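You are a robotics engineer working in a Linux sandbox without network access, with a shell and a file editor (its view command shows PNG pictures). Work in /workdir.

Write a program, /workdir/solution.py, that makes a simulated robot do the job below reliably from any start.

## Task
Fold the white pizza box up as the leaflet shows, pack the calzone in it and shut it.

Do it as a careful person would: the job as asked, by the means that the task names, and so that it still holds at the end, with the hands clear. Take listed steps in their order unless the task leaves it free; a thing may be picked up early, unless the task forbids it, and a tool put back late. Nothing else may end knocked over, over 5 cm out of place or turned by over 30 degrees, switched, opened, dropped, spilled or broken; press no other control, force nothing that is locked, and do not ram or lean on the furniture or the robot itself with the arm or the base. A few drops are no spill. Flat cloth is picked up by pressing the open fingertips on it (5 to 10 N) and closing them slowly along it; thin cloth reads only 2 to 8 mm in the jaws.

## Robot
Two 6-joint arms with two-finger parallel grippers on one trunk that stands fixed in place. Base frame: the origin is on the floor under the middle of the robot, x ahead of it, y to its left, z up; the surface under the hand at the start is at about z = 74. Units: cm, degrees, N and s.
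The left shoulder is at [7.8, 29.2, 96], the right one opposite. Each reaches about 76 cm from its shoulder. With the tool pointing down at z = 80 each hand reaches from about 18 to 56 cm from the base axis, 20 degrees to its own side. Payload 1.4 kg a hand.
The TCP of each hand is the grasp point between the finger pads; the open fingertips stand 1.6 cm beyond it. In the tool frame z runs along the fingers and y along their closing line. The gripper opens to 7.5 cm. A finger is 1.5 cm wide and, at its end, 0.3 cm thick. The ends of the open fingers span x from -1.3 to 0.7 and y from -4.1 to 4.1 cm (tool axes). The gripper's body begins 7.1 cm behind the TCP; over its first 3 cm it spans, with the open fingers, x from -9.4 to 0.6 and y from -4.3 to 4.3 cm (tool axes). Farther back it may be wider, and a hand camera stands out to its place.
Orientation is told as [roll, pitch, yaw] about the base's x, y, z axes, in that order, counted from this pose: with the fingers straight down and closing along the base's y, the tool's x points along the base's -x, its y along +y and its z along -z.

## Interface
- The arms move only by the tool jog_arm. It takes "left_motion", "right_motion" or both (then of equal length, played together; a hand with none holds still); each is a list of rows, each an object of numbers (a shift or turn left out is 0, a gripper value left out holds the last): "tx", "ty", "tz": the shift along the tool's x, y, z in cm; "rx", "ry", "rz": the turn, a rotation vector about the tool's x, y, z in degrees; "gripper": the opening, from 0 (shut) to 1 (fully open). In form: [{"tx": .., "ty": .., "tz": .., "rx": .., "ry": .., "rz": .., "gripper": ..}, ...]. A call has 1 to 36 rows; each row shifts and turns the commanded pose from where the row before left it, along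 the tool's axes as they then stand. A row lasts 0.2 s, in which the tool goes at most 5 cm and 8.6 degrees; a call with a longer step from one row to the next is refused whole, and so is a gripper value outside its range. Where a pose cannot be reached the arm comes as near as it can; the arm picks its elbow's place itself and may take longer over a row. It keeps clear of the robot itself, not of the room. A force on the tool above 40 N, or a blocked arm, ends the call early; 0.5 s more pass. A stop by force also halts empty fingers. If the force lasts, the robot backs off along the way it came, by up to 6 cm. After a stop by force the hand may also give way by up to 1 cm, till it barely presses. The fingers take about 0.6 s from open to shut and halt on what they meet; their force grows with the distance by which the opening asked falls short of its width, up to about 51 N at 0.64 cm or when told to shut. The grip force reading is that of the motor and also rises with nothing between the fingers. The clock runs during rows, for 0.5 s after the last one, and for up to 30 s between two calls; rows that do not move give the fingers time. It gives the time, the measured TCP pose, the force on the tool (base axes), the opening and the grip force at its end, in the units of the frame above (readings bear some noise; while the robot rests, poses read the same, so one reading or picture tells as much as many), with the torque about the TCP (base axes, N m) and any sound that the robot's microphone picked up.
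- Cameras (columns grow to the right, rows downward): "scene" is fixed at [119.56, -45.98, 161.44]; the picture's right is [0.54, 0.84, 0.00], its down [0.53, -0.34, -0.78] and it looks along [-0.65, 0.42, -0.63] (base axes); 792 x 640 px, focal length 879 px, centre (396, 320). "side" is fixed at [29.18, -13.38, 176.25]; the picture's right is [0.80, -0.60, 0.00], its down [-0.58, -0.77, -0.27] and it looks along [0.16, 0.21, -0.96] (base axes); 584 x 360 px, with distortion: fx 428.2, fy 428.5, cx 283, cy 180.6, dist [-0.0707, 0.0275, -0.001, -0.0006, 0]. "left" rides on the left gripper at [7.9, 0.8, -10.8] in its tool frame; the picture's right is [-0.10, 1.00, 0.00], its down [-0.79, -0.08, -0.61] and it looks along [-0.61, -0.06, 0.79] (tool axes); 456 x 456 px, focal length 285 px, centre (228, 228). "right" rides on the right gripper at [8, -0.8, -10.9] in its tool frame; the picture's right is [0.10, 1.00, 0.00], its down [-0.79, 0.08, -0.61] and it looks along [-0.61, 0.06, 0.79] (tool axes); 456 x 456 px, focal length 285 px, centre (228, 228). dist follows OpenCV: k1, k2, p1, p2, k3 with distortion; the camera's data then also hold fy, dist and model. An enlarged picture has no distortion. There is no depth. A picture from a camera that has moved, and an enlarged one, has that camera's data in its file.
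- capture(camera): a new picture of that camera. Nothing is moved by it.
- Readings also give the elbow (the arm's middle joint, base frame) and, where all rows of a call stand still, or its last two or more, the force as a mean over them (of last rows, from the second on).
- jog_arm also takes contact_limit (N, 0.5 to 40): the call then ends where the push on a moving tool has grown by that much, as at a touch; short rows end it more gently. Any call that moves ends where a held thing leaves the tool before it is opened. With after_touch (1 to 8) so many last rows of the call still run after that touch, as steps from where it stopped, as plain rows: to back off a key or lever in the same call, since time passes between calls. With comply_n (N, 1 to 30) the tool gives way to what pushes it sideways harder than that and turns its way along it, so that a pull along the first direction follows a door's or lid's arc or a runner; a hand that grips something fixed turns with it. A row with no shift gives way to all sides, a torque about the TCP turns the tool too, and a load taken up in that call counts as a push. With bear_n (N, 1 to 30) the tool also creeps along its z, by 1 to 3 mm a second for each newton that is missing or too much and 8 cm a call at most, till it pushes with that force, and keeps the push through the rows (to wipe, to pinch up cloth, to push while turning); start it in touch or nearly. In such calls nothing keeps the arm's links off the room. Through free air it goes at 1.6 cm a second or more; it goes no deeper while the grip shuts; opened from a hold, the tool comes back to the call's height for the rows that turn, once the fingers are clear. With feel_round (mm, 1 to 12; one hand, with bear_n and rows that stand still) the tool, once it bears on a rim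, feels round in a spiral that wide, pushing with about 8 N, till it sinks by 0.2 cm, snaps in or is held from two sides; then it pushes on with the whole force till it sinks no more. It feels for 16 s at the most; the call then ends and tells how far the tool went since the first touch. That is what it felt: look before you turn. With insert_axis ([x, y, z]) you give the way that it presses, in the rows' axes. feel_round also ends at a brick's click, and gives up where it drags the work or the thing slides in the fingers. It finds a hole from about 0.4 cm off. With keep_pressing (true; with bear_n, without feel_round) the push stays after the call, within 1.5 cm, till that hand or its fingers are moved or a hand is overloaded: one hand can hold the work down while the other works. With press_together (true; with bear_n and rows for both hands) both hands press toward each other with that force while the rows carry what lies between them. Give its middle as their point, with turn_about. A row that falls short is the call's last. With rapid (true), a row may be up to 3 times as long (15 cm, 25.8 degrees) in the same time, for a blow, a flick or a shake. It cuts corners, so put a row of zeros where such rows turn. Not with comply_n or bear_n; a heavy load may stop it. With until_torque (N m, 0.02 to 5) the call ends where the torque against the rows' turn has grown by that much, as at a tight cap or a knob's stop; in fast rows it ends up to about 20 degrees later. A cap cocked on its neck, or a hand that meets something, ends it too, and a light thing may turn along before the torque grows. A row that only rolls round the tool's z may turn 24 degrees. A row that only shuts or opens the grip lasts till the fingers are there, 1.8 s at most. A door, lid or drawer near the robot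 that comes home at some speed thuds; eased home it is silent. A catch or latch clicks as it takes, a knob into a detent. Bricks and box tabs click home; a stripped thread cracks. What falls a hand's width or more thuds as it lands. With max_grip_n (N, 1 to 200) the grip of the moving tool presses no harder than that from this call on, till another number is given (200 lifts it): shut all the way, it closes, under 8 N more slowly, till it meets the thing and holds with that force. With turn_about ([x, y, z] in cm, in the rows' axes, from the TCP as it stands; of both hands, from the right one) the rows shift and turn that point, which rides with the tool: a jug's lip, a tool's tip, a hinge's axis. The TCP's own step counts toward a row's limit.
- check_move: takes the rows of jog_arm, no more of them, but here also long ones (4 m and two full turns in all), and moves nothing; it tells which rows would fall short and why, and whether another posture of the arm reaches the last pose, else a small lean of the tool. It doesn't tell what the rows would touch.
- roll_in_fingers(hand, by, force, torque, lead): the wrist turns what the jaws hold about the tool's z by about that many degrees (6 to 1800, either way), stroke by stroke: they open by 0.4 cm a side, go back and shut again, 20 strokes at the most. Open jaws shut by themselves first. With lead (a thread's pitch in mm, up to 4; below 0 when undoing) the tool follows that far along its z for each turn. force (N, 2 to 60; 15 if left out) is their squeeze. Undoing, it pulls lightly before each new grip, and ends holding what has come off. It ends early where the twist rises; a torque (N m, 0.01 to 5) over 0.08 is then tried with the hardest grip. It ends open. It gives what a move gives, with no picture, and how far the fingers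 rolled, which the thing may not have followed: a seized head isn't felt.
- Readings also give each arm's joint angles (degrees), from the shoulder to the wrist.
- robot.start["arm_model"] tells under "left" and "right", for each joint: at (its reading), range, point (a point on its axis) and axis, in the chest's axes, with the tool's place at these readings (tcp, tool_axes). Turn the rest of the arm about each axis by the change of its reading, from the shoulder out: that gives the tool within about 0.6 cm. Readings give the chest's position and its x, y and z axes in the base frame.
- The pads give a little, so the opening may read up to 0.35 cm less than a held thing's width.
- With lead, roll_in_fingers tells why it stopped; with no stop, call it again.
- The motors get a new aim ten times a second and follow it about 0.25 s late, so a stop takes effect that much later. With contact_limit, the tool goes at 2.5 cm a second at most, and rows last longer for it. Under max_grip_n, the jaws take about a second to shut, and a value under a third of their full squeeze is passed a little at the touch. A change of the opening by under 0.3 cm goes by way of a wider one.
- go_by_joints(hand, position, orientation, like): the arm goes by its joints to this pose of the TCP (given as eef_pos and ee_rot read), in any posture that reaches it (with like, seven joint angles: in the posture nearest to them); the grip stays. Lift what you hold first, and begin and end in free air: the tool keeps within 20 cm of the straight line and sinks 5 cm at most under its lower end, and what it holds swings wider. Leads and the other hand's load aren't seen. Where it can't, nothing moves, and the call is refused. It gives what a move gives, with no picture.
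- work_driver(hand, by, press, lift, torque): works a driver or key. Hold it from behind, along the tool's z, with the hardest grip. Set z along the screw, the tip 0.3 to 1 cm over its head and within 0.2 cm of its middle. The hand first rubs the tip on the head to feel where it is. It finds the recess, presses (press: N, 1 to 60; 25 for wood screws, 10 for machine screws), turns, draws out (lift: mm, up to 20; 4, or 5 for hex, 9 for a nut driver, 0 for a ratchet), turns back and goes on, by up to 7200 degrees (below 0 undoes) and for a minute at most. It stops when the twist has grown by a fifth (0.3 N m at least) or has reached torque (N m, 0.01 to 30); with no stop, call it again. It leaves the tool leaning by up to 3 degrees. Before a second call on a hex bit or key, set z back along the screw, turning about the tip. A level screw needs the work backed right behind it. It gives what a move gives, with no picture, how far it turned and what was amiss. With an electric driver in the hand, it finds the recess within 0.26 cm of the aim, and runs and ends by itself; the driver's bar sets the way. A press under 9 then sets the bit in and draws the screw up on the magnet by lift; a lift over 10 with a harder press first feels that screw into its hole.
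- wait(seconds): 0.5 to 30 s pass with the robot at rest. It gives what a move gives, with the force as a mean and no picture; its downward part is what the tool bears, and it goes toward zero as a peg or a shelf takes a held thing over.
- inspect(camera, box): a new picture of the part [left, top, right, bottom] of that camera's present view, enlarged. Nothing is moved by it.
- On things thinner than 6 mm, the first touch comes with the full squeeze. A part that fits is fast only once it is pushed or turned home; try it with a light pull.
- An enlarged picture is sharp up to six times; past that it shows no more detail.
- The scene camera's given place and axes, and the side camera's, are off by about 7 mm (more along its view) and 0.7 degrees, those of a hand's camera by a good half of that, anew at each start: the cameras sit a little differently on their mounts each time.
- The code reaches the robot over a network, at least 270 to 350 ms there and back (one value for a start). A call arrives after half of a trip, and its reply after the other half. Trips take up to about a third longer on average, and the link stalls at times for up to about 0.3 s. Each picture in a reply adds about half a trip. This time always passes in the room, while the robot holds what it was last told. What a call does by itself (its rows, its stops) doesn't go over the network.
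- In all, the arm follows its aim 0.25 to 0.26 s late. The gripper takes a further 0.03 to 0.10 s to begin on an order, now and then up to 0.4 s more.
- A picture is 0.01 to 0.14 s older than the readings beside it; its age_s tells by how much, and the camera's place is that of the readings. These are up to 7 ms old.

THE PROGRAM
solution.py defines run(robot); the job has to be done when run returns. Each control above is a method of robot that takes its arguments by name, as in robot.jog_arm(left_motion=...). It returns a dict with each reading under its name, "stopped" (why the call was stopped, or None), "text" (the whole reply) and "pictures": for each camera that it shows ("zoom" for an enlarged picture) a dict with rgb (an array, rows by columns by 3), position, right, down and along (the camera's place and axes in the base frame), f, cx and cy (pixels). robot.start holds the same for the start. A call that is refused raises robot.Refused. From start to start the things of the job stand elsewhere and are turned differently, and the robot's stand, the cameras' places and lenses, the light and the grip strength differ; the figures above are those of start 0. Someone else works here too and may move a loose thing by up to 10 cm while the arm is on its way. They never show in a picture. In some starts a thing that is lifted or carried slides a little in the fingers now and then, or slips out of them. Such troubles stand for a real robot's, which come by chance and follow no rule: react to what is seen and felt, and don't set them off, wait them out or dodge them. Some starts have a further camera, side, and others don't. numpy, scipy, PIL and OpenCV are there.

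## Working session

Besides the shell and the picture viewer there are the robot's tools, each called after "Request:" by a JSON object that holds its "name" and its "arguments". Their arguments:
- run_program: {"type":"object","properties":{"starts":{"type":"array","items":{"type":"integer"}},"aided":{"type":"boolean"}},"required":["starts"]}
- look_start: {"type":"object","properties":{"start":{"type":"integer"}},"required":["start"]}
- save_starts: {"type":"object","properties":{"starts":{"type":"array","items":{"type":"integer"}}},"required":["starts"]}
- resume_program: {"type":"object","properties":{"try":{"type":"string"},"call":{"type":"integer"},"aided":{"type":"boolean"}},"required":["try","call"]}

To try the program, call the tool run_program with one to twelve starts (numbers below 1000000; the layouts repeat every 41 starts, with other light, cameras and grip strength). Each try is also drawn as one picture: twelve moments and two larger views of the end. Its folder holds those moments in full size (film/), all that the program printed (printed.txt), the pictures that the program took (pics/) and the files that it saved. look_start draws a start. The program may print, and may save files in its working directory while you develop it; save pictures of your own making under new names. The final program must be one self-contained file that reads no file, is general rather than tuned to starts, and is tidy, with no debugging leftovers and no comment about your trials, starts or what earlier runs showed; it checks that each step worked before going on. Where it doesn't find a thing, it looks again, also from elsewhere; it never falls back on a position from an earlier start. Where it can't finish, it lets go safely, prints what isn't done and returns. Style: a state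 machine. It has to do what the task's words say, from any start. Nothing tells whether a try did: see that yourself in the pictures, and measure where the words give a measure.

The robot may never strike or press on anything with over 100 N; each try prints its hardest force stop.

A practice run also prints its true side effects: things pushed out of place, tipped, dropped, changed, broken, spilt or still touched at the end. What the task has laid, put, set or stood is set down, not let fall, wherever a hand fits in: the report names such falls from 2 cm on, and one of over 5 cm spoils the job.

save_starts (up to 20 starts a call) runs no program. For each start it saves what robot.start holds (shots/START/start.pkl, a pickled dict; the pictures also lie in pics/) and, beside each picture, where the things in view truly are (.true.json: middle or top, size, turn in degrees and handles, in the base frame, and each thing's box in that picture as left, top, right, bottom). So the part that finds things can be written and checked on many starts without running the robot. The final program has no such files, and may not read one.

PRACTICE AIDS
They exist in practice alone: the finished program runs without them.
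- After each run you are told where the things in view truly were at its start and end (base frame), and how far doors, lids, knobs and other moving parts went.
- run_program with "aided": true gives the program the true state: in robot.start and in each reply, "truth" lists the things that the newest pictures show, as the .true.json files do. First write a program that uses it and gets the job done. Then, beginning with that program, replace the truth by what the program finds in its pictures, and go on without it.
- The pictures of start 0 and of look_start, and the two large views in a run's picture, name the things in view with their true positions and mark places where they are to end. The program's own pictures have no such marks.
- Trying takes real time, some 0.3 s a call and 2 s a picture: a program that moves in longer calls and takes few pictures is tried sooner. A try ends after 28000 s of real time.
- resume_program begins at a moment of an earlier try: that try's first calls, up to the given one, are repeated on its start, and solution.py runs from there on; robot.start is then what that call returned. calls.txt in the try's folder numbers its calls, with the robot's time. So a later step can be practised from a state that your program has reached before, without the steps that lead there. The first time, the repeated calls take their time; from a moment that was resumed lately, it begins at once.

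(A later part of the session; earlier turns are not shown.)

```bash
cd /workdir; ps aux | grep mock | head; wc -l src/*.py; tail -n 60 mockA.txt | cut -c1-220; tail -n 60 mockB.txt | cut -c1-220
```

```text
agent     8389  0.0  0.0   4320  2664 ?        S    02:03   0:00 grep mock
    79 src/a_base.py
   146 src/b_arm.py
   108 src/c_box.py
   137 src/d_hands.py
   183 src/e_plan.py
   217 src/f_work.py
   304 src/g_folds.py
   233 src/h_see.py
   277 src/i_eyes.py
   229 src/j_work.py
   332 src/k_job.py
  2245 total
0 cpu 7 sim 332 calls 128 iw:3 ls:0 ls:1 rs:0 rs:1 rbe:4 rfe:5 lfe:5 <folding the ears in: there is no place for the box where the arms reach it> <folding the ears in: there is no place for the box where the arms reach i
2 cpu 59 sim 911 calls 389 iw:0 ls:0 [S 41,2,24 5s] ls:1 [C 38,2,24 0s] rs:1 rs:2 lfe:1 rbe:2 [C 38,-4,8 11s] rfe:2 [C 38,-4,0 16s] lbe:2 fw:0 fw:0 lf:0 lf:1 llw:1 [C 47,-13,8 16s] llw:1 [C 47,-13,24 1s] rlw:0 rlw:2 bw:0
4 cpu 160 sim 1006 calls 423 iw:1 [S 46,23,-45 3s] ls:1 ls:2 rs:4 rs:2 rfe:2 lbe:3 [C 49,23,-37 41s] lfe:3 [C 43,14,11 7s] rbe:2 fw:1 fw:1 lf:0 [C 46,8,19 17s] lf:2 [C 61,11,35 4s] llw:1 llw:2 [C 61,11,51 1s] rlw:0 rlw:3
6 cpu 35 sim 375 calls 148 [S 34,10,59 3s] iw:1 ls:0 ls:1 rs:0 rs:1 lfe:2 rbe:3 rfe:3 [C 46,10,75 9s] <folding the ears in: no clear way for the right arm> [C 46,10,75 9s] <folding the ears in: no clear way for the right
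8 cpu 44 sim 926 calls 389 iw:0 [S 35,5,32 1s] ls:0 ls:2 rs:0 rs:1 lfe:1 rbe:2 [C 35,-4,8 5s] rfe:2 [C 32,-4,-16 7s] lbe:1 fw:1 fw:1 lf:0 [C 35,-7,0 3s] lf:1 [C 38,-7,0 1s] llw:1 [C 41,-7,-16 15s] llw:1 [C 35,-7,8 1s] rl
10 cpu 3 sim 185 calls 67 iw:3 ls:1 ls:1 rs:0 rs:2 <folding the ears in: there is no place for the box where the arms reach it> <folding the ears in: there is no place for the box where the arms reach it> <folding the ea
12 cpu 33 sim 605 calls 257 iw:0 ls:4 [S 34,8,37 13s] ls:2 rs:0 rs:1 lfe:1 rbe:2 [C 31,5,5 3s] rfe:2 [C 40,-1,13 2s] lbe:4 fw:0 fw:1 lf:0 lf:1 llw:2 <folding the wings of the lid: there is no place for the box where the 
14 cpu 68 sim 797 calls 335 iw:1 [S 42,1,45 1s] ls:0 ls:1 rs:1 rs:1 lfe:2 rbe:2 [C 48,-5,13 32s] lbe:2 [C 39,-5,5 5s] rfe:2 fw:0 fw:1 lf:0 lf:1 llw:1 [C 45,-11,-3 9s] llw:1 [C 45,-11,21 1s] rlw:1 rlw:1 bw:0 <packing the 
1 cpu 92 sim 385 calls 161 [S 35,13,51 3s] iw:1 [S 35,16,51 1s] ls:0 ls:1 rs:0 rs:1 lfe:2 rbe:3 rfe:4 [C 47,13,91 27s] <folding the ears in: no clear way for the right arm> [C 47,13,91 27s] <folding the ears in: no clear
3 cpu 6 sim 20 calls 7 iw:1 <raising the side walls: there is no place for the box where the arms reach it> <raising the side walls: there is no place for the box where the arms reach it> <raising the side walls: there i
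5 cpu 33 sim 641 calls 267 iw:0 [S 32,7,46 1s] ls:1 ls:1 rs:0 [C 35,1,46 1s] rs:1 lfe:1 rbe:2 [C 32,-2,22 4s] rfe:3 [C 41,-14,14 7s] lbe:3 fw:1 fw:1 lf:1 lf:1 llw:1 <folding the wings of the lid: there is no place for th
7 cpu 77 sim 370 calls 149 [S 34,10,58 2s] iw:1 ls:0 ls:1 rs:0 rs:1 lfe:2 rbe:3 rfe:4 [C 46,10,90 22s] <folding the ears in: no clear way for the right arm> [C 46,10,90 24s] <folding the ears in: no clear way for the rig
9 cpu 163 sim 1017 calls 418 iw:4 ls:2 ls:1 [C 48,15,47 2s] rs:1 rs:2 rbe:4 lbe:4 [C 45,18,23 8s] lfe:2 [C 42,18,-17 13s] rfe:2 fw:1 fw:1 [C 42,18,-9 1s] lf:0 [C 42,6,7 20s] lf:2 [C 42,15,-17 4s] llw:2 [C 42,-0,-17 52s] 
11 cpu 75 sim 926 calls 399 iw:0 [S 43,19,-41 2s] ls:1 ls:1 rs:3 rs:1 lbe:2 rfe:2 [C 46,13,-1 48s] lfe:2 [C 43,13,15 10s] rbe:2 fw:1 fw:1 lf:0 lf:3 [C 58,7,31 4s] llw:1 llw:1 [C 52,7,39 1s] rlw:0 rlw:2 bw:1 l:3 l:3 <DONE
13 cpu 34 sim 958 calls 401 iw:1 [S 31,16,54 2s] ls:1 ls:2 rs:0 rs:1 lfe:2 rfe:4 rbe:5 [C 40,19,94 3s] lbe:3 [C 34,16,46 6s] fw:1 fw:2 [C 43,10,30 3s] lf:1 lf:2 [C 46,10,38 0s] llw:1 [C 52,19,62 3s] llw:2 rlw:0 [C 55,16,
```

```bash
cd /workdir; cat src/a_base.py src/b_arm.py src/c_box.py
```

```text
"""Folds the pizza box as the leaflet shows, packs the calzone in it and shuts it."""
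import itertools
from collections import Counter, namedtuple
from contextlib import suppress
from copy import copy
from functools import cached_property, partial

import cv2
import numpy as np
from scipy.spatial.transform import Rotation

TABLE = 74.0
X, Y, Z = np.eye(3)
HANDS = ('left', 'right')
OTHER = {'left': 'right', 'right': 'left'}


class Trouble(Exception):
    """A step could not be carried out as planned."""


# ---------------------------------------------------------------- geometry

def unit(v):
    v = np.asarray(v, float)
    return v / (np.linalg.norm(v, axis=-1, keepdims=True) + 1e-12)


def sin(degrees):
    return np.sin(np.radians(degrees))


def cos(degrees):
    return np.cos(np.radians(degrees))


def bearing(v):
    return np.degrees(np.arctan2(v[..., 1], v[..., 0]))


def level(degrees):
    """The level unit vector with this bearing."""
    return np.stack([cos(degrees), sin(degrees), np.zeros(np.shape(degrees))], -1)


def wrap(degrees, period=360):
    return (degrees + period / 2) % period - period / 2


def turn(axis, degrees):
    """Rotation matrices about one axis, for one angle or an array of them."""
    x, y, z = unit(axis)
    cross = np.array([[0, -z, y], [z, 0, -x], [-y, x, 0]])
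    degrees = np.asarray(degrees, float)[..., None, None]
    return np.eye(3) + sin(degrees) * cross + (1 - cos(degrees)) * (cross @ cross)


def from_vector(degrees):
    return Rotation.from_rotvec(np.radians(degrees)).as_matrix()


def to_vector(matrix):
    return np.degrees(Rotation.from_matrix(matrix).as_rotvec())


def apply(matrix, v):
    return (matrix @ np.asarray(v, float)[..., None])[..., 0]


def inverse(matrix):
    return np.swapaxes(matrix, -1, -2)


def tool(along, closing):
    """Tool axes with the fingers along one direction, closing as nearly as possible along another."""
    z = unit(along)
    x = unit(np.cross(closing, z))
    z = np.broadcast_to(z, x.shape)
    return np.stack([x, np.cross(z, x), z], -1)


# ---------------------------------------------------------------- the arms

JOINTS = [0, 1, 3, 4, 5, 6]
MIDDLE = np.array([0, 0, 0, 0, 90.0, 0])
DOWN = np.diag([-1.0, 1.0, -1.0])
TIP = 1.6
NO_FORCE = np.zeros(3)
JAWS = 7.5
STIFFNESS = np.array([75, 75, 75, 13, 12, 10.0])
# Balls (x, y, z, radius) round the hand, in tool axes from the middle between the fingertips.
FINGER = np.array([(-0.2, 0, -0.6, 0.6), (-0.8, 0.2, -2.2, 1.2), (-1.7, 0.5, -4.4, 2.0), (-1.2, 0.8, -7.2, 1.8),
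                   (-4.6, 0.8, -7.2, 1.8)])
PALM = np.array([(-1.6, 3.0, -10.3, 2.4), (-1.6, -3.0, -10.3, 2.4), (-7.2, 3.0, -10.3, 2.4), (-7.2, -3.0, -10.3, 2.4),
                 (-4.4, 0, -12.0, 3.6), (-4.4, 0, -17.5, 3.6), (1.5, 0, -14.5, 1.3), (4.8, 0, -14.0, 1.3),
                 (8.6, 0, -13.2, 2.2)])
LINK_RADII = np.array([4.5, 3.8, 4.6, 3.2, 3.2, 3.2, 3.2, 3.6, 4.4, 3.4, 3.4, 3.4, 3.4])
RADII = np.r_[FINGER[:, 3], FINGER[:, 3], PALM[:, 3], LINK_RADII]
FINGER_BALLS = 2 * len(FINGER)


def hand_balls(tip, axes, gap):
    half = np.asarray(gap, float)[..., None, None] / 2 * Y
    finger = FINGER[:, :3] + half
    return tip[..., None, :] + np.concatenate([finger, finger * [1, -1, 1], PALM[:, :3] + 0 * half], -2) @ inverse(axes)


class Arm:
    """Kinematics of one arm. A pose is the point between the fingertips and the tool's axes."""

    def __init__(self, start, hand):
        self.name, model = hand, start['arm_model'][hand]
        mirror = np.sign(model['axis'][0][2])
        self.signs = np.array([mirror, 1, 1, 1, mirror, mirror])
        at = self.angles(model['at'])
        points = np.array(model['point'])[JOINTS] + start['chest position']
        self.limits = np.sort([self.angles(end) for end in np.transpose(model['range'])], 0).T
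        self.foot = points[0] * [1, 1, 0]
        flat = (points - self.foot) @ turn(Z, at[0])
        upper, fore = flat[2] - flat[1], flat[3] - flat[2]
        self.shoulder = flat[1] * [1, 0, 1]
        self.upper, self.fore = np.linalg.norm(upper), np.linalg.norm(fore)
        self.bend = np.degrees(np.arctan2(fore[0], fore[2])) - at[1] - at[2]
        pitch = at[1:4].sum()
        down = np.array([sin(pitch), 0, cos(pitch)])
        self.neck = (flat[4] - flat[3]) @ down
        wrist = points[3] + self.neck * apply(turn(Z, at[0]), down)
        self.hand = np.array(model['tool_axes']) @ (np.add(model['tcp'], start['chest position']) - wrist) + TIP * Z
        self.offsets, self.sag = np.zeros(6), np.zeros(6)

    def angles(self, reading):
        """Joint readings, counted the same way round on both arms."""
        return MIDDLE + self.signs * (np.array(reading, float)[JOINTS] - MIDDLE)

    def chain(self, q):
        """Points on the six joint axes, the axes, and the pose."""
        q = np.asarray(q, float)
        out, side = level(q[..., 0]), level(q[..., 0] + 90)

        def ray(angle):
            return out * sin(angle)[..., None] + Z * cos(angle)[..., None]

        pitch = q[..., 1:4].sum(-1)
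        shoulder = self.foot + out * self.shoulder[0] + Z * self.shoulder[2]
        elbow = shoulder + self.upper * ray(q[..., 1])
        neck = elbow + self.fore * ray(q[..., 1] + q[..., 2] + self.bend)
        wrist = neck + self.neck * ray(pitch)
        axes = turn(Z, q[..., 0]) @ turn(Y, pitch - 180) @ turn(X, 90 - q[..., 4]) @ turn(Z, -q[..., 5]) @ DOWN
        points = np.stack([self.foot + 0 * out, shoulder, elbow, neck, wrist, wrist], -2)
        lines = np.stack([Z + 0 * out, side, side, side, ray(pitch + 90), axes[..., 2]], -2)
        return points, lines, wrist + apply(axes, self.hand), axes

    def pose(self, q):
        return self.chain(q)[2:]

    def solve(self, tip, axes):
        """Joint angles for poses, and how many degrees they keep from the nearest limit."""
        wrist = tip - apply(axes, self.hand) - self.foot
        q1 = bearing(wrist)
        local = turn(Z, -q1) @ axes @ DOWN
        pitch = 180 + np.degrees(np.arctan2(local[..., 0, 2], local[..., 2, 2]))
        q5 = 90 + np.degrees(np.arcsin(np.clip(local[..., 1, 2], -1, 1)))
        q6 = -np.degrees(np.arctan2(local[..., 1, 0], local[..., 1, 1]))
        out = np.hypot(wrist[..., 0], wrist[..., 1]) - self.shoulder[0] - self.neck * sin(pitch)
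        up = wrist[..., 2] - self.shoulder[2] - self.neck * cos(pitch)
        stretch = (out ** 2 + up ** 2 - self.upper ** 2 - self.fore ** 2) / (2 * self.upper * self.fore)
        elbow = np.degrees(np.arccos(np.clip(stretch, -1, 1)))
        q2 = np.degrees(np.arctan2(out, up) - np.arctan2(self.fore * sin(elbow), self.upper + self.fore * cos(elbow)))
        q3 = elbow - self.bend
        q = np.stack(np.broadcast_arrays(q1, q2, q3, pitch - q2 - q3, q5, q6), -1)
        room = np.minimum(q - self.limits[:, 0], self.limits[:, 1] - q).min(-1)
        return q, np.minimum(room, (elbow - 22) / 2 - 100 * np.maximum(stretch - 1, 0))

    def balls(self, q, gap=0.0):
        """Middles of the balls that enclose the arm; their radii are RADII."""
        points, lines, tip, axes = self.chain(q)
        shoulder, elbow, neck, wrist = (points[..., k, :] for k in range(1, 5))
        fore = unit(neck - elbow)
        crook = neck - self.fore * cos(self.bend) * (
            fore * cos(self.bend) - np.cross(lines[..., 2, :], fore) * sin(self.bend))
        links = [wrist - 6.0 * lines[..., 4, :], (neck + wrist) / 2 - 4.0 * lines[..., 4, :]]
        links += [neck + (crook - neck) * share for share in (0, 0.2, 0.4, 0.6, 0.8, 1.0)]
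        links += [elbow + (shoulder - elbow) * share for share in (0, 0.2, 0.4, 0.6, 0.8)]
        return np.concatenate([hand_balls(tip, axes, gap), np.stack(links, -2)], -2)

    def load(self, q):
        """Torque of the arm's own weight on each joint, N m."""
        points, lines, tip, axes = self.chain(q)
        middles = [(points[..., 1, :] + points[..., 2, :]) / 2, (points[..., 2, :] + points[..., 3, :]) / 2,
                   points[..., 4, :], points[..., 4, :], tip + apply(axes, [-4, 0, -12.6])]
        total = 0
        for link, (mass, middle) in enumerate(zip((1.3, 0.9, 0.4, 0.4, 0.75), middles), 1):
            torque = np.sum(lines * np.cross(middle[..., None, :] - points, -0.0981 * mass * Z), -1)
            total = total + torque * (np.arange(6) <= link)
        return total

    def error(self, q):
        """True joint angles less those that the motors read."""
        return self.offsets + self.sag * self.load(q)

    def levers(self, q):
        """How far the fingertips move for a turn of each joint, cm per radian."""
        points, lines, tip, _ = self.chain(q)
        return np.cross(lines, tip[..., None, :] - points)

    def give(self, q):
        """How far a force moves the fingertips, cm per N."""
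        levers = self.levers(q)
        return levers.T @ (levers / STIFFNESS[:, None]) / 100

    def told(self, q, force=NO_FORCE):
        """The joint angles to ask for, so that the arm truly stands at these and presses with this force."""
        bend = np.degrees(apply(self.levers(q), force) / 100 / STIFFNESS)
        return np.clip(q - self.error(q) + bend, *self.limits.T)

    def shells(self, q, gap, force=NO_FORCE):
        """The arm's balls where they truly are, and where the robot's own guard takes them to be."""
        return np.stack([self.balls(q, gap), self.balls(self.told(q, force), gap)], -3)


def arm_gap(these, those, radii=RADII):
    """The least distance between two arms' shells; leading dimensions broadcast."""
    these, those = (np.float32(shells - [30, 0, 95]) for shells in (these, those))
    squares = (these ** 2).sum(-1)[..., None] + (those ** 2).sum(-1)[..., None, :] - 2 * these @ inverse(those)
    return (np.sqrt(np.abs(squares)) - np.float32(radii[:, None] + radii)).min((-1, -2, -3))


# ---------------------------------------------------------------- the box

CARD = 0.3
SIDES = {'left': -1, 'right': 1}
ENDS = {'front': -1, 'back': 1}
# A panel hangs on its parent at a point, reaches out from it in a direction and has an outline. All are
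# given in the flat blank: from the middle of the base, u to the right and v toward the lid.
Panel = namedtuple('Panel', 'parent hinge out outline')
Block = namedtuple('Block', 'middle axes half')


def blank_panels():
    def whole(half):
        return half + [(-u, v) for u, v in reversed(half)]

    panels = {
        'base': Panel(None, (0, 0), (0, -1), whole([(8.65, -9.15), (8.65, 9.15)])),
        'front wall': Panel('base', (0, -9.15), (0, -1), whole([(8.82, -14.46), (8.82, -9.15)])),
        'wall top': Panel('front wall', (0, -14.46), (0, -1), whole([(8.42, -15.12), (8.42, -14.46)])),
        'inner wall': Panel('wall top', (0, -15.12), (0, -1), whole(
            [(3.0, -20.37), (3.25, -20.7), (6.3, -20.7), (6.55, -20.37), (8.13, -20.37), (8.42, -15.12)])),
        'back wall': Panel('base', (0, 9.15), (0, 1), whole([(8.7, 9.15), (8.7, 14.46)])),
        'lid': Panel('back wall', (0, 14.46), (0, 1), whole([(8.33, 14.46), (8.33, 31.79)])),
        'lid flap': Panel('lid', (0, 31.79), (0, 1), whole([(7.7, 31.85), (6.56, 36.25)]))}
    wing = [(8.2, 15.0), (9.03, 15.15), (10.07, 15.83), (11.03, 16.94), (11.9, 18.4), (12.74, 19.95), (12.74, 29.4),
            (8.2, 31.2)]
    ear = [(9.05, 8.82), (13.83, 8.82), (13.83, 12.8), (12.85, 14.8), (9.05, 14.8)]
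    for side, s in SIDES.items():
        panels[f'{side} side'] = Panel('base', (8.65 * s, 0), (s, 0),
                                       [(8.65 * s, -8.9), (13.98 * s, -8.9), (13.98 * s, 8.9), (8.65 * s, 8.9)][::s])
        panels[f'{side} lid wing'] = Panel('lid', (8.2 * s, 24.5), (s, 0), [(u * s, v) for u, v in wing][::s])
        for end, e in ENDS.items():
            panels[f'{side} {end} ear'] = Panel(f'{side} side', (8.65 * s, 8.82 * e), (0, e),
                                                [(u * s, v * e) for u, v in ear][::s * e])
    return {name: Panel(p.parent, np.r_[p.hinge, 0.0], np.r_[p.out, 0.0], np.array([(u, v, 0) for u, v in p.outline]))
            for name, p in panels.items()}


PANELS = blank_panels()


def width(name):
    """How far a panel reaches from its crease."""
    panel = PANELS[name]
    return ((panel.outline - panel.hinge) @ panel.out).max()


def carried_by(name):
    """A panel and all that hang on it."""
    return [name] + [other for child, p in PANELS.items() if p.parent == name for other in carried_by(child)]


class Box:
    """Where the box lies, and by how many degrees each crease is folded."""

    def __init__(self, middle, yaw, angles=None):
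        self.middle, self.yaw = np.array([middle[0], middle[1], TABLE]), float(yaw)
        self.angles = {**dict.fromkeys(PANELS, 0.0), **(angles or {})}
        self.axes = turn(Z, yaw)
        self.u, self.v = self.axes[:, 0], self.axes[:, 1]
        self.frames = {'base': (self.axes, self.middle + Z * CARD / 2)}

    def folded(self, angles):
        return Box(self.middle, self.yaw, {**self.angles, **angles})

    def toward(self, other, share):
        """The box on its way to the place of another."""
        return Box(self.middle + (other.middle - self.middle) * share, self.yaw + (other.yaw - self.yaw) * share,
                   self.angles)

    def rim(self):
        """Points all along the panels' edges."""
        outlines = [self.outline(name) for name in PANELS]
        return np.concatenate([np.linspace(a, b, int(np.linalg.norm(b - a) / 2.5) + 1, endpoint=False)
                               for outline in outlines for a, b in zip(outline, np.roll(outline, 1, 0))])

    def at(self, u, v, height=0.0):
        return self.middle + apply(self.axes, np.stack(np.broadcast_arrays(u, v, height), -1))

    def frame(self, name):
        """The turn and the shift that take a panel's middle plane from the flat blank to the room."""
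        if name not in self.frames:
            panel = PANELS[name]
            axes, shift = self.frame(panel.parent)
            fold = turn((panel.out[1], -panel.out[0], 0), self.angles[name])
            self.frames[name] = axes @ fold, shift + axes @ (panel.hinge - fold @ panel.hinge)
        return self.frames[name]

    def crease(self, name):
        """A point on a panel's crease, the way it points when flat, and the way it folds."""
        axes, shift = self.frame(PANELS[name].parent)
        return shift + axes @ PANELS[name].hinge, axes @ PANELS[name].out, axes[:, 2]

    def outline(self, name):
        axes, shift = self.frame(name)
        return shift + PANELS[name].outline @ axes.T

    def blocks(self, without=()):
        """The panels that stand off the table, as things to keep clear of."""
        blocks = []
        for name, panel in PANELS.items():
            if name not in without and self.outline(name)[:, 2].max() > TABLE + 1.8:
                axes, shift = self.frame(name)
                low, high = panel.outline.min(0), panel.outline.max(0)
                blocks.append(Block(shift + axes @ (low + high) / 2, axes, (high - low + Z * CARD) / 2))
        return blocks
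```

```bash
cd /workdir; cat src/d_hands.py src/e_plan.py
```

```text
# ---------------------------------------------------------------- moving the hands

# The point between the fingertips, the tool's axes, the opening and the force to press with.
Pose = namedtuple('Pose', 'tip axes gap force')
FULL_GRIP = 200
SLIPPED = 'left the tool'


def between(a, b, share):
    axes = a.axes @ from_vector(to_vector(a.axes.T @ b.axes) * share)
    return Pose(a.tip + (b.tip - a.tip) * share, axes, b.gap, a.force + (b.force - a.force) * share)


def tcp(tip, axes):
    return tip - TIP * axes[..., 2]


class Hands:
    """Takes the fingertips along paths in the room, allowing for the arms' errors and their give."""

    def __init__(self, robot):
        self.robot, self.reply, self.clicks = robot, robot.start, 0
        self.arms = {hand: Arm(robot.start, hand) for hand in HANDS}
        self.aim, self.goal = {}, {}
        for hand in HANDS:
            self.settle(hand, self.opening(hand))

    def note(self, reply):
        if 'left_joint angles' in reply:
            self.reply = reply
        self.clicks += sum(line.count('click') for line in reply['text'].splitlines() if line.startswith('heard'))
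        return reply

    def read(self, hand):
        return self.arms[hand].angles(self.reply[f'{hand}_joint angles'])

    def joints(self, hand):
        return self.read(hand) + self.arms[hand].error(self.read(hand))

    def pose(self, hand):
        return self.arms[hand].pose(self.joints(hand))

    def opening(self, hand):
        return self.reply[f'{hand}_grip_width']

    def shells(self, hand):
        return self.arms[hand].shells(self.joints(hand), self.opening(hand), self.goal[hand].force)

    def settle(self, hand, gap=None):
        """Take the place where a free hand has come to rest as the one that it is told to be at."""
        self.aim[hand] = self.arms[hand].pose(self.read(hand))
        self.goal[hand] = Pose(*self.pose(hand), self.goal[hand].gap if gap is None else gap, NO_FORCE)

    def wait(self, seconds):
        for part in np.diff(np.r_[np.arange(0, seconds, 30), seconds]):
            self.note(self.robot.wait(seconds=float(max(part, 0.5))))

    def play(self, paths, pace=3.0, **options):
        """Take one hand or both through lists of poses, at up to pace cm a row. Tells why they stopped short."""
        last = {hand: self.goal[hand] for hand in paths}
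        steps = {hand: [] for hand in paths}
        for poses in zip(*paths.values()):
            count = max(self.rows_for(last[hand], pose, pace) for hand, pose in zip(paths, poses))
            for hand, pose in zip(paths, poses):
                steps[hand] += [between(last[hand], pose, k / count) for k in range(1, count + 1)]
                last[hand] = pose
        rows = self.rows(steps)
        self.goal.update(last)
        for first in range(0, len(rows[next(iter(rows))]), 36):
            reply = self.note(self.robot.jog_arm(
                **{f'{hand}_motion': rows[hand][first:first + 36] for hand in rows}, **options))
            trouble = reply['stopped'] or ('out of reach' if 'out of reach' in reply['text'] else None)
            if trouble:
                for hand in paths:
                    self.settle(hand, self.opening(hand))
                return trouble
        return None

    def move(self, hand, path, pace=3.0, **options):
        trouble = self.play({hand: path}, pace, **options)
        if trouble and SLIPPED in trouble:
            trouble = self.play({hand: path[-1:]}, pace, **options)
        if trouble and SLIPPED not in trouble:
            raise Trouble(f'the {hand} hand was stopped: {trouble}')

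    def track(self, paths, most=8.0, pace=1.5, free=NO_FORCE, **options):
        """Follow paths against a load, pushing the harder (by up to most N) the more the fingertips lag.

        Along the direction free the paths' own force is kept. Gives each hand's lag at the end.
        """
        across = np.eye(3) - np.outer(free, free)
        extra, lags = dict.fromkeys(paths, NO_FORCE), {}
        for poses in zip(*paths.values()):
            for _ in range(3):
                trouble = self.play({hand: [pose._replace(force=pose.force + extra[hand])]
                                     for hand, pose in zip(paths, poses)}, pace, **options)
                if trouble and SLIPPED not in trouble:
                    raise Trouble(f'a hand was stopped: {trouble}')
                for hand, pose in zip(paths, poses):
                    lags[hand] = across @ (pose.tip - self.pose(hand)[0])
                    push = extra[hand] + 0.7 * np.linalg.solve(self.arms[hand].give(self.joints(hand)), lags[hand])
                    push = across @ push
                    extra[hand] = push * min(1, most / (np.linalg.norm(push) + 1e-9))
                self.trace(poses, lags, extra)
                if max(np.linalg.norm(lag) for lag in lags.values()) < 0.55:
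                    break
        return lags

    def trace(self, poses, lags, extra):
        pass

    @staticmethod
    def rows_for(a, b, pace):
        shift = max(np.linalg.norm(b.tip - a.tip), np.linalg.norm(tcp(b.tip, b.axes) - tcp(a.tip, a.axes)))
        swing = np.linalg.norm(to_vector(a.axes.T @ b.axes))
        return int(max(shift / pace, swing / min(8, 3.5 * pace), np.linalg.norm(b.force - a.force) / 4)) + 1

    def command(self, hand, pose):
        arm = self.arms[hand]
        return Pose(*arm.pose(arm.told(arm.solve(pose.tip, pose.axes)[0], pose.force)), pose.gap, NO_FORCE)

    def rows(self, steps):
        rows = {hand: [] for hand in steps}
        aims = {hand: [self.command(hand, pose) for pose in poses] for hand, poses in steps.items()}
        for poses in zip(*aims.values()):
            begin = {hand: Pose(*self.aim[hand], 0, NO_FORCE) for hand in steps}
            count = max(self.rows_for(begin[hand], pose, 4.8) for hand, pose in zip(steps, poses))
            for hand, pose in zip(steps, poses):
                for k in range(1, count + 1):
                    (tip, axes), new = self.aim[hand], between(begin[hand], pose, k / count)
                    step = np.r_[axes.T @ (tcp(new.tip, new.axes) - tcp(tip, axes)), to_vector(axes.T @ new.axes),
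                                 np.clip(pose.gap / JAWS, 0, 1)]
                    rows[hand].append(dict(zip(('tx', 'ty', 'tz', 'rx', 'ry', 'rz', 'gripper'), step.round(4).tolist())))
                    self.aim[hand] = new.tip, new.axes
        return rows


# ---------------------------------------------------------------- planning

BEAM = Block(np.array([2.3, 0, 82.0]), np.eye(3), np.array([14.3, 43, 3.0]))
MAST = Block(np.array([-1.0, 0, 110.0]), np.eye(3), np.array([5, 5, 25.0]))
COLUMN = 8.5
ARM_ROOM = 1.5
ON_HAND = FINGER_BALLS + len(PALM)
# Ways to do one stroke: tips[way, moment], axes[way, moment], gaps[moment], forces[moment] and cost[way].
Ways = namedtuple('Ways', 'tips axes gaps forces cost')
BULKY = FINGER_BALLS + np.array([4, 5, 8, 9, 10, 11, 13])


class Plan:
    """One of the ways, as one arm would take it."""

    def __init__(self, cost, arm, ways, q, balls):
        self.cost, self.arm, self.hand, self.ways, self.q, self.balls = cost, arm, arm.name, ways, q, balls

    @cached_property
    def path(self):
        return [Pose(*pose) for pose in zip(*self.arm.pose(self.q), self.ways.gaps, self.ways.forces)]

    @cached_property
    def shells(self):
        return self.arm.shells(self.q, self.ways.gaps, self.ways.forces)


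def block_gap(points, blocks):
    """The distance of each point from the nearest block."""
    gap = np.full(points.shape[:-1], 99.0)
    for block in blocks:
        beyond = np.abs((points - block.middle) @ block.axes) - block.half
        gap = np.minimum(gap, np.linalg.norm(np.maximum(beyond, 0), axis=-1) + np.minimum(beyond.max(-1), 0))
    return gap


def trunk_gap(balls):
    return (block_gap(balls, [BEAM, MAST]) - RADII - 1.0)[..., :-2].min(-1)


def clearance(balls, things, card, swept=()):
    """By how much an arm has more room than it needs: from the robot, the table, other things and the card.

    The fingers alone may come near the swept card.
    """
    room = np.minimum(block_gap(balls, card), block_gap(balls, things) - 1.0) - RADII
    room = np.minimum(room, trunk_gap(balls)[..., None])
    body = np.minimum(block_gap(balls, swept), balls[..., 2] - TABLE) - RADII - 0.4
    own = np.linalg.norm(balls[..., :ON_HAND, None, :] - balls[..., None, -7:, :], axis=-1) - RADII[:ON_HAND, None]
    return np.minimum(np.minimum(room.min(-1), body[..., FINGER_BALLS:].min(-1)), own.min((-1, -2)) - 5.5)


def clear_of(ways, cards, spare=0.3):
    """Those of the ways on which the hand stays clear of the card, which is given as blocks for each moment."""
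    axes = np.broadcast_to(ways.axes, ways.tips.shape + (3,))
    balls = hand_balls(ways.tips, axes, ways.gaps)
    room = np.min([(block_gap(balls[:, k], card) - RADII[:ON_HAND]).min(-1) for k, card in enumerate(cards)], 0)
    good = room > spare
    return ways._replace(tips=ways.tips[good], axes=axes[good], cost=(ways.cost + np.maximum(1.3 - room, 0) ** 2)[good])


def leaning(toward, degrees):
    """The fingers' direction when their tips lean from straight down toward a level direction."""
    degrees = np.asarray(degrees, float)[..., None]
    return -Z * cos(degrees) + toward * sin(degrees)


def attitudes(leans, bearings=12, rolls=12):
    """Tool axes that lean by these angles to all sides, rolled all the way round."""
    pointing = [leaning(level(b), lean) for lean in leans for b in np.arange(0, 360, 360 / bearings if lean else 360)]
    return tool(np.array(pointing)[:, None], level(np.arange(0, 360, 360 / rolls))).reshape(-1, 3, 3)


def lean_of(axes):
    return np.degrees(np.arccos(np.clip(-axes[..., 2, 2], -1, 1)))


def bulge(axes, direction):
    """How far the end of the shut fingers stands out from its middle in a direction."""
    x, y, _ = np.moveaxis(np.abs(apply(inverse(axes), direction)), -1, 0)
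    return 0.75 * x + 0.3 * y


def overhang(axes, direction):
    """By how many degrees the flank of the shut fingers that faces this way draws back from their tip."""
    edges = unit([(0, 0.25, -1), (0, -0.25, -1), (-0.84, 0.25, -1), (-0.84, -0.25, -1)])
    return -np.degrees(np.arcsin((apply(inverse(axes), direction) @ edges.T).max(-1)))


def feasible(arm, ways, things, card, swept=(), most=40):
    """The best ways that one arm can take, as plans."""
    q, room = arm.solve(ways.tips, np.broadcast_to(ways.axes, ways.tips.shape + (3,)))
    room = np.where(np.abs(np.diff(q, axis=1)).max((1, 2), initial=0) < 60, room.min(1), -1)
    cost = ways.cost + 0.02 * np.maximum(14 - room, 0) ** 2
    good = np.flatnonzero(room > 3)
    good = good[np.argsort(cost[good])][:max(400, most)]
    balls = arm.balls(q[good], ways.gaps)
    clear = clearance(balls, things, card, swept).min(1, initial=9)
    told = arm.balls(arm.told(q[good][clear > 0], ways.forces), ways.gaps)
    clear[clear > 0] = np.minimum(clear[clear > 0], trunk_gap(told).min(1, initial=9) - 0.5)
    cost = cost[good] + 0.4 * np.maximum(1.5 - clear, 0) ** 2
    return [Plan(cost[k], arm, ways, q[good[k]], balls[k]) for k in np.argsort(cost) if clear[k] > 0][:most]


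def crowding(gaps):
    """The cost of two arms coming this near."""
    return np.where(gaps > ARM_ROOM, 0.25 * np.maximum(4.5 - gaps, 0) ** 2, np.inf)


def best_pair(these, those, moments, extra=0.0):
    """The best two plans, one from each list, that keep the arms apart; the second's moments match the first's."""
    best = (np.inf, None, None)
    if not these or not those:
        return best
    a, b = (np.array([plan.balls[:, None, BULKY] for plan in plans]) for plans in (these, those))
    costs = np.add.outer([plan.cost for plan in these], [plan.cost for plan in those]) + extra
    rough = np.min([arm_gap(a[:, None, k], b[:, moments[k]], RADII[BULKY])
                    for k in np.linspace(0, len(moments) - 1, 5).round().astype(int)], 0)
    least = costs + crowding(rough)
    for i, j in zip(*np.unravel_index(np.argsort(least, None)[:150], least.shape)):
        if least[i, j] + 0.3 >= best[0]:
            break
        cost = costs[i, j] + crowding(arm_gap(these[i].shells, those[j].shells[moments]).min())
        if cost < best[0]:
            best = (cost, these[i], those[j])
    return best


def route(arm, begin, end, gap, things, card, other):
    """Joint angles that lead from one posture to another with room to spare, or None."""
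    def legs(a, b):
        return a[..., None, :] + (b - a)[..., None, :] * np.linspace(0, 1, 14)[:, None]

    def room(q):
        shells = arm.shells(q, gap)
        balls = shells[..., 0, :, :]
        return np.min([clearance(balls, things, card), trunk_gap(shells[..., 1, :, :]),
                       arm_gap(shells, other) - ARM_ROOM, balls[..., :FINGER_BALLS, 2].min(-1) - TABLE - 1], 0)

    def free(a, b):
        a, b = np.broadcast_arrays(a, b)
        q = legs(a, b)
        tips = arm.pose(q)[0]
        need = 3.0
        for place, spare in zip(places, spares):
            need = np.minimum(need, spare - 0.3 + 0.3 * np.linalg.norm(tips - place, axis=-1))
        return (room(q) >= need).all(-1)

    places, spares = arm.pose(np.array([begin, end]))[0], room(np.array([begin, end]))
    if spares[1] < -1:
        return None
    if free(begin, end):
        return [end]
    random = np.random.default_rng(0)
    for spread in (12, 25, 45):
        stops = begin + (end - begin) * random.uniform(-0.1, 1.1, (160, 1)) + random.normal(0, spread, (160, 6))
        stops = np.clip(stops - [0, spread / 2, 0, 0, 0, 0], *(arm.limits + [8, -8]).T)
        stops[:, 2] = np.maximum(stops[:, 2], 25)
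        stops = stops[room(stops) > 3]
        stops = stops[np.argsort(np.linalg.norm(stops - begin, axis=1) + np.linalg.norm(stops - end, axis=1))][:70]
        out, home = free(begin, stops), free(stops, end)
        if (out & home).any():
            return [stops[out & home][0], end]
        for first in stops[out][:6]:
            onward = stops[home][:12][free(first, stops[home][:12])]
            if len(onward):
                return [first, onward[0], end]
    return None


def leaflet_blocks(place):
    """The leaflet's leaning sheet and the prop behind it."""
    axes, foot = turn(Z, place[2]), np.r_[place[:2], TABLE]
    return [Block(foot + axes @ [0, -2.5, 13.2], axes @ turn(X, -27), np.array([21, 0.4, 14.9])),
            Block(foot + axes @ [0, 4.8, 8], axes, np.array([21, 4.9, 8]))]


def board_blocks(place):
    """The serving board, and the calzone however it lies on it."""
    axes, foot = turn(Z, place[2]), np.r_[place[:2], TABLE]
    return [Block(foot, axes, np.array([10, 6, 1.2])), Block(foot, axes, np.array([6, 5, 4.2]))]
```

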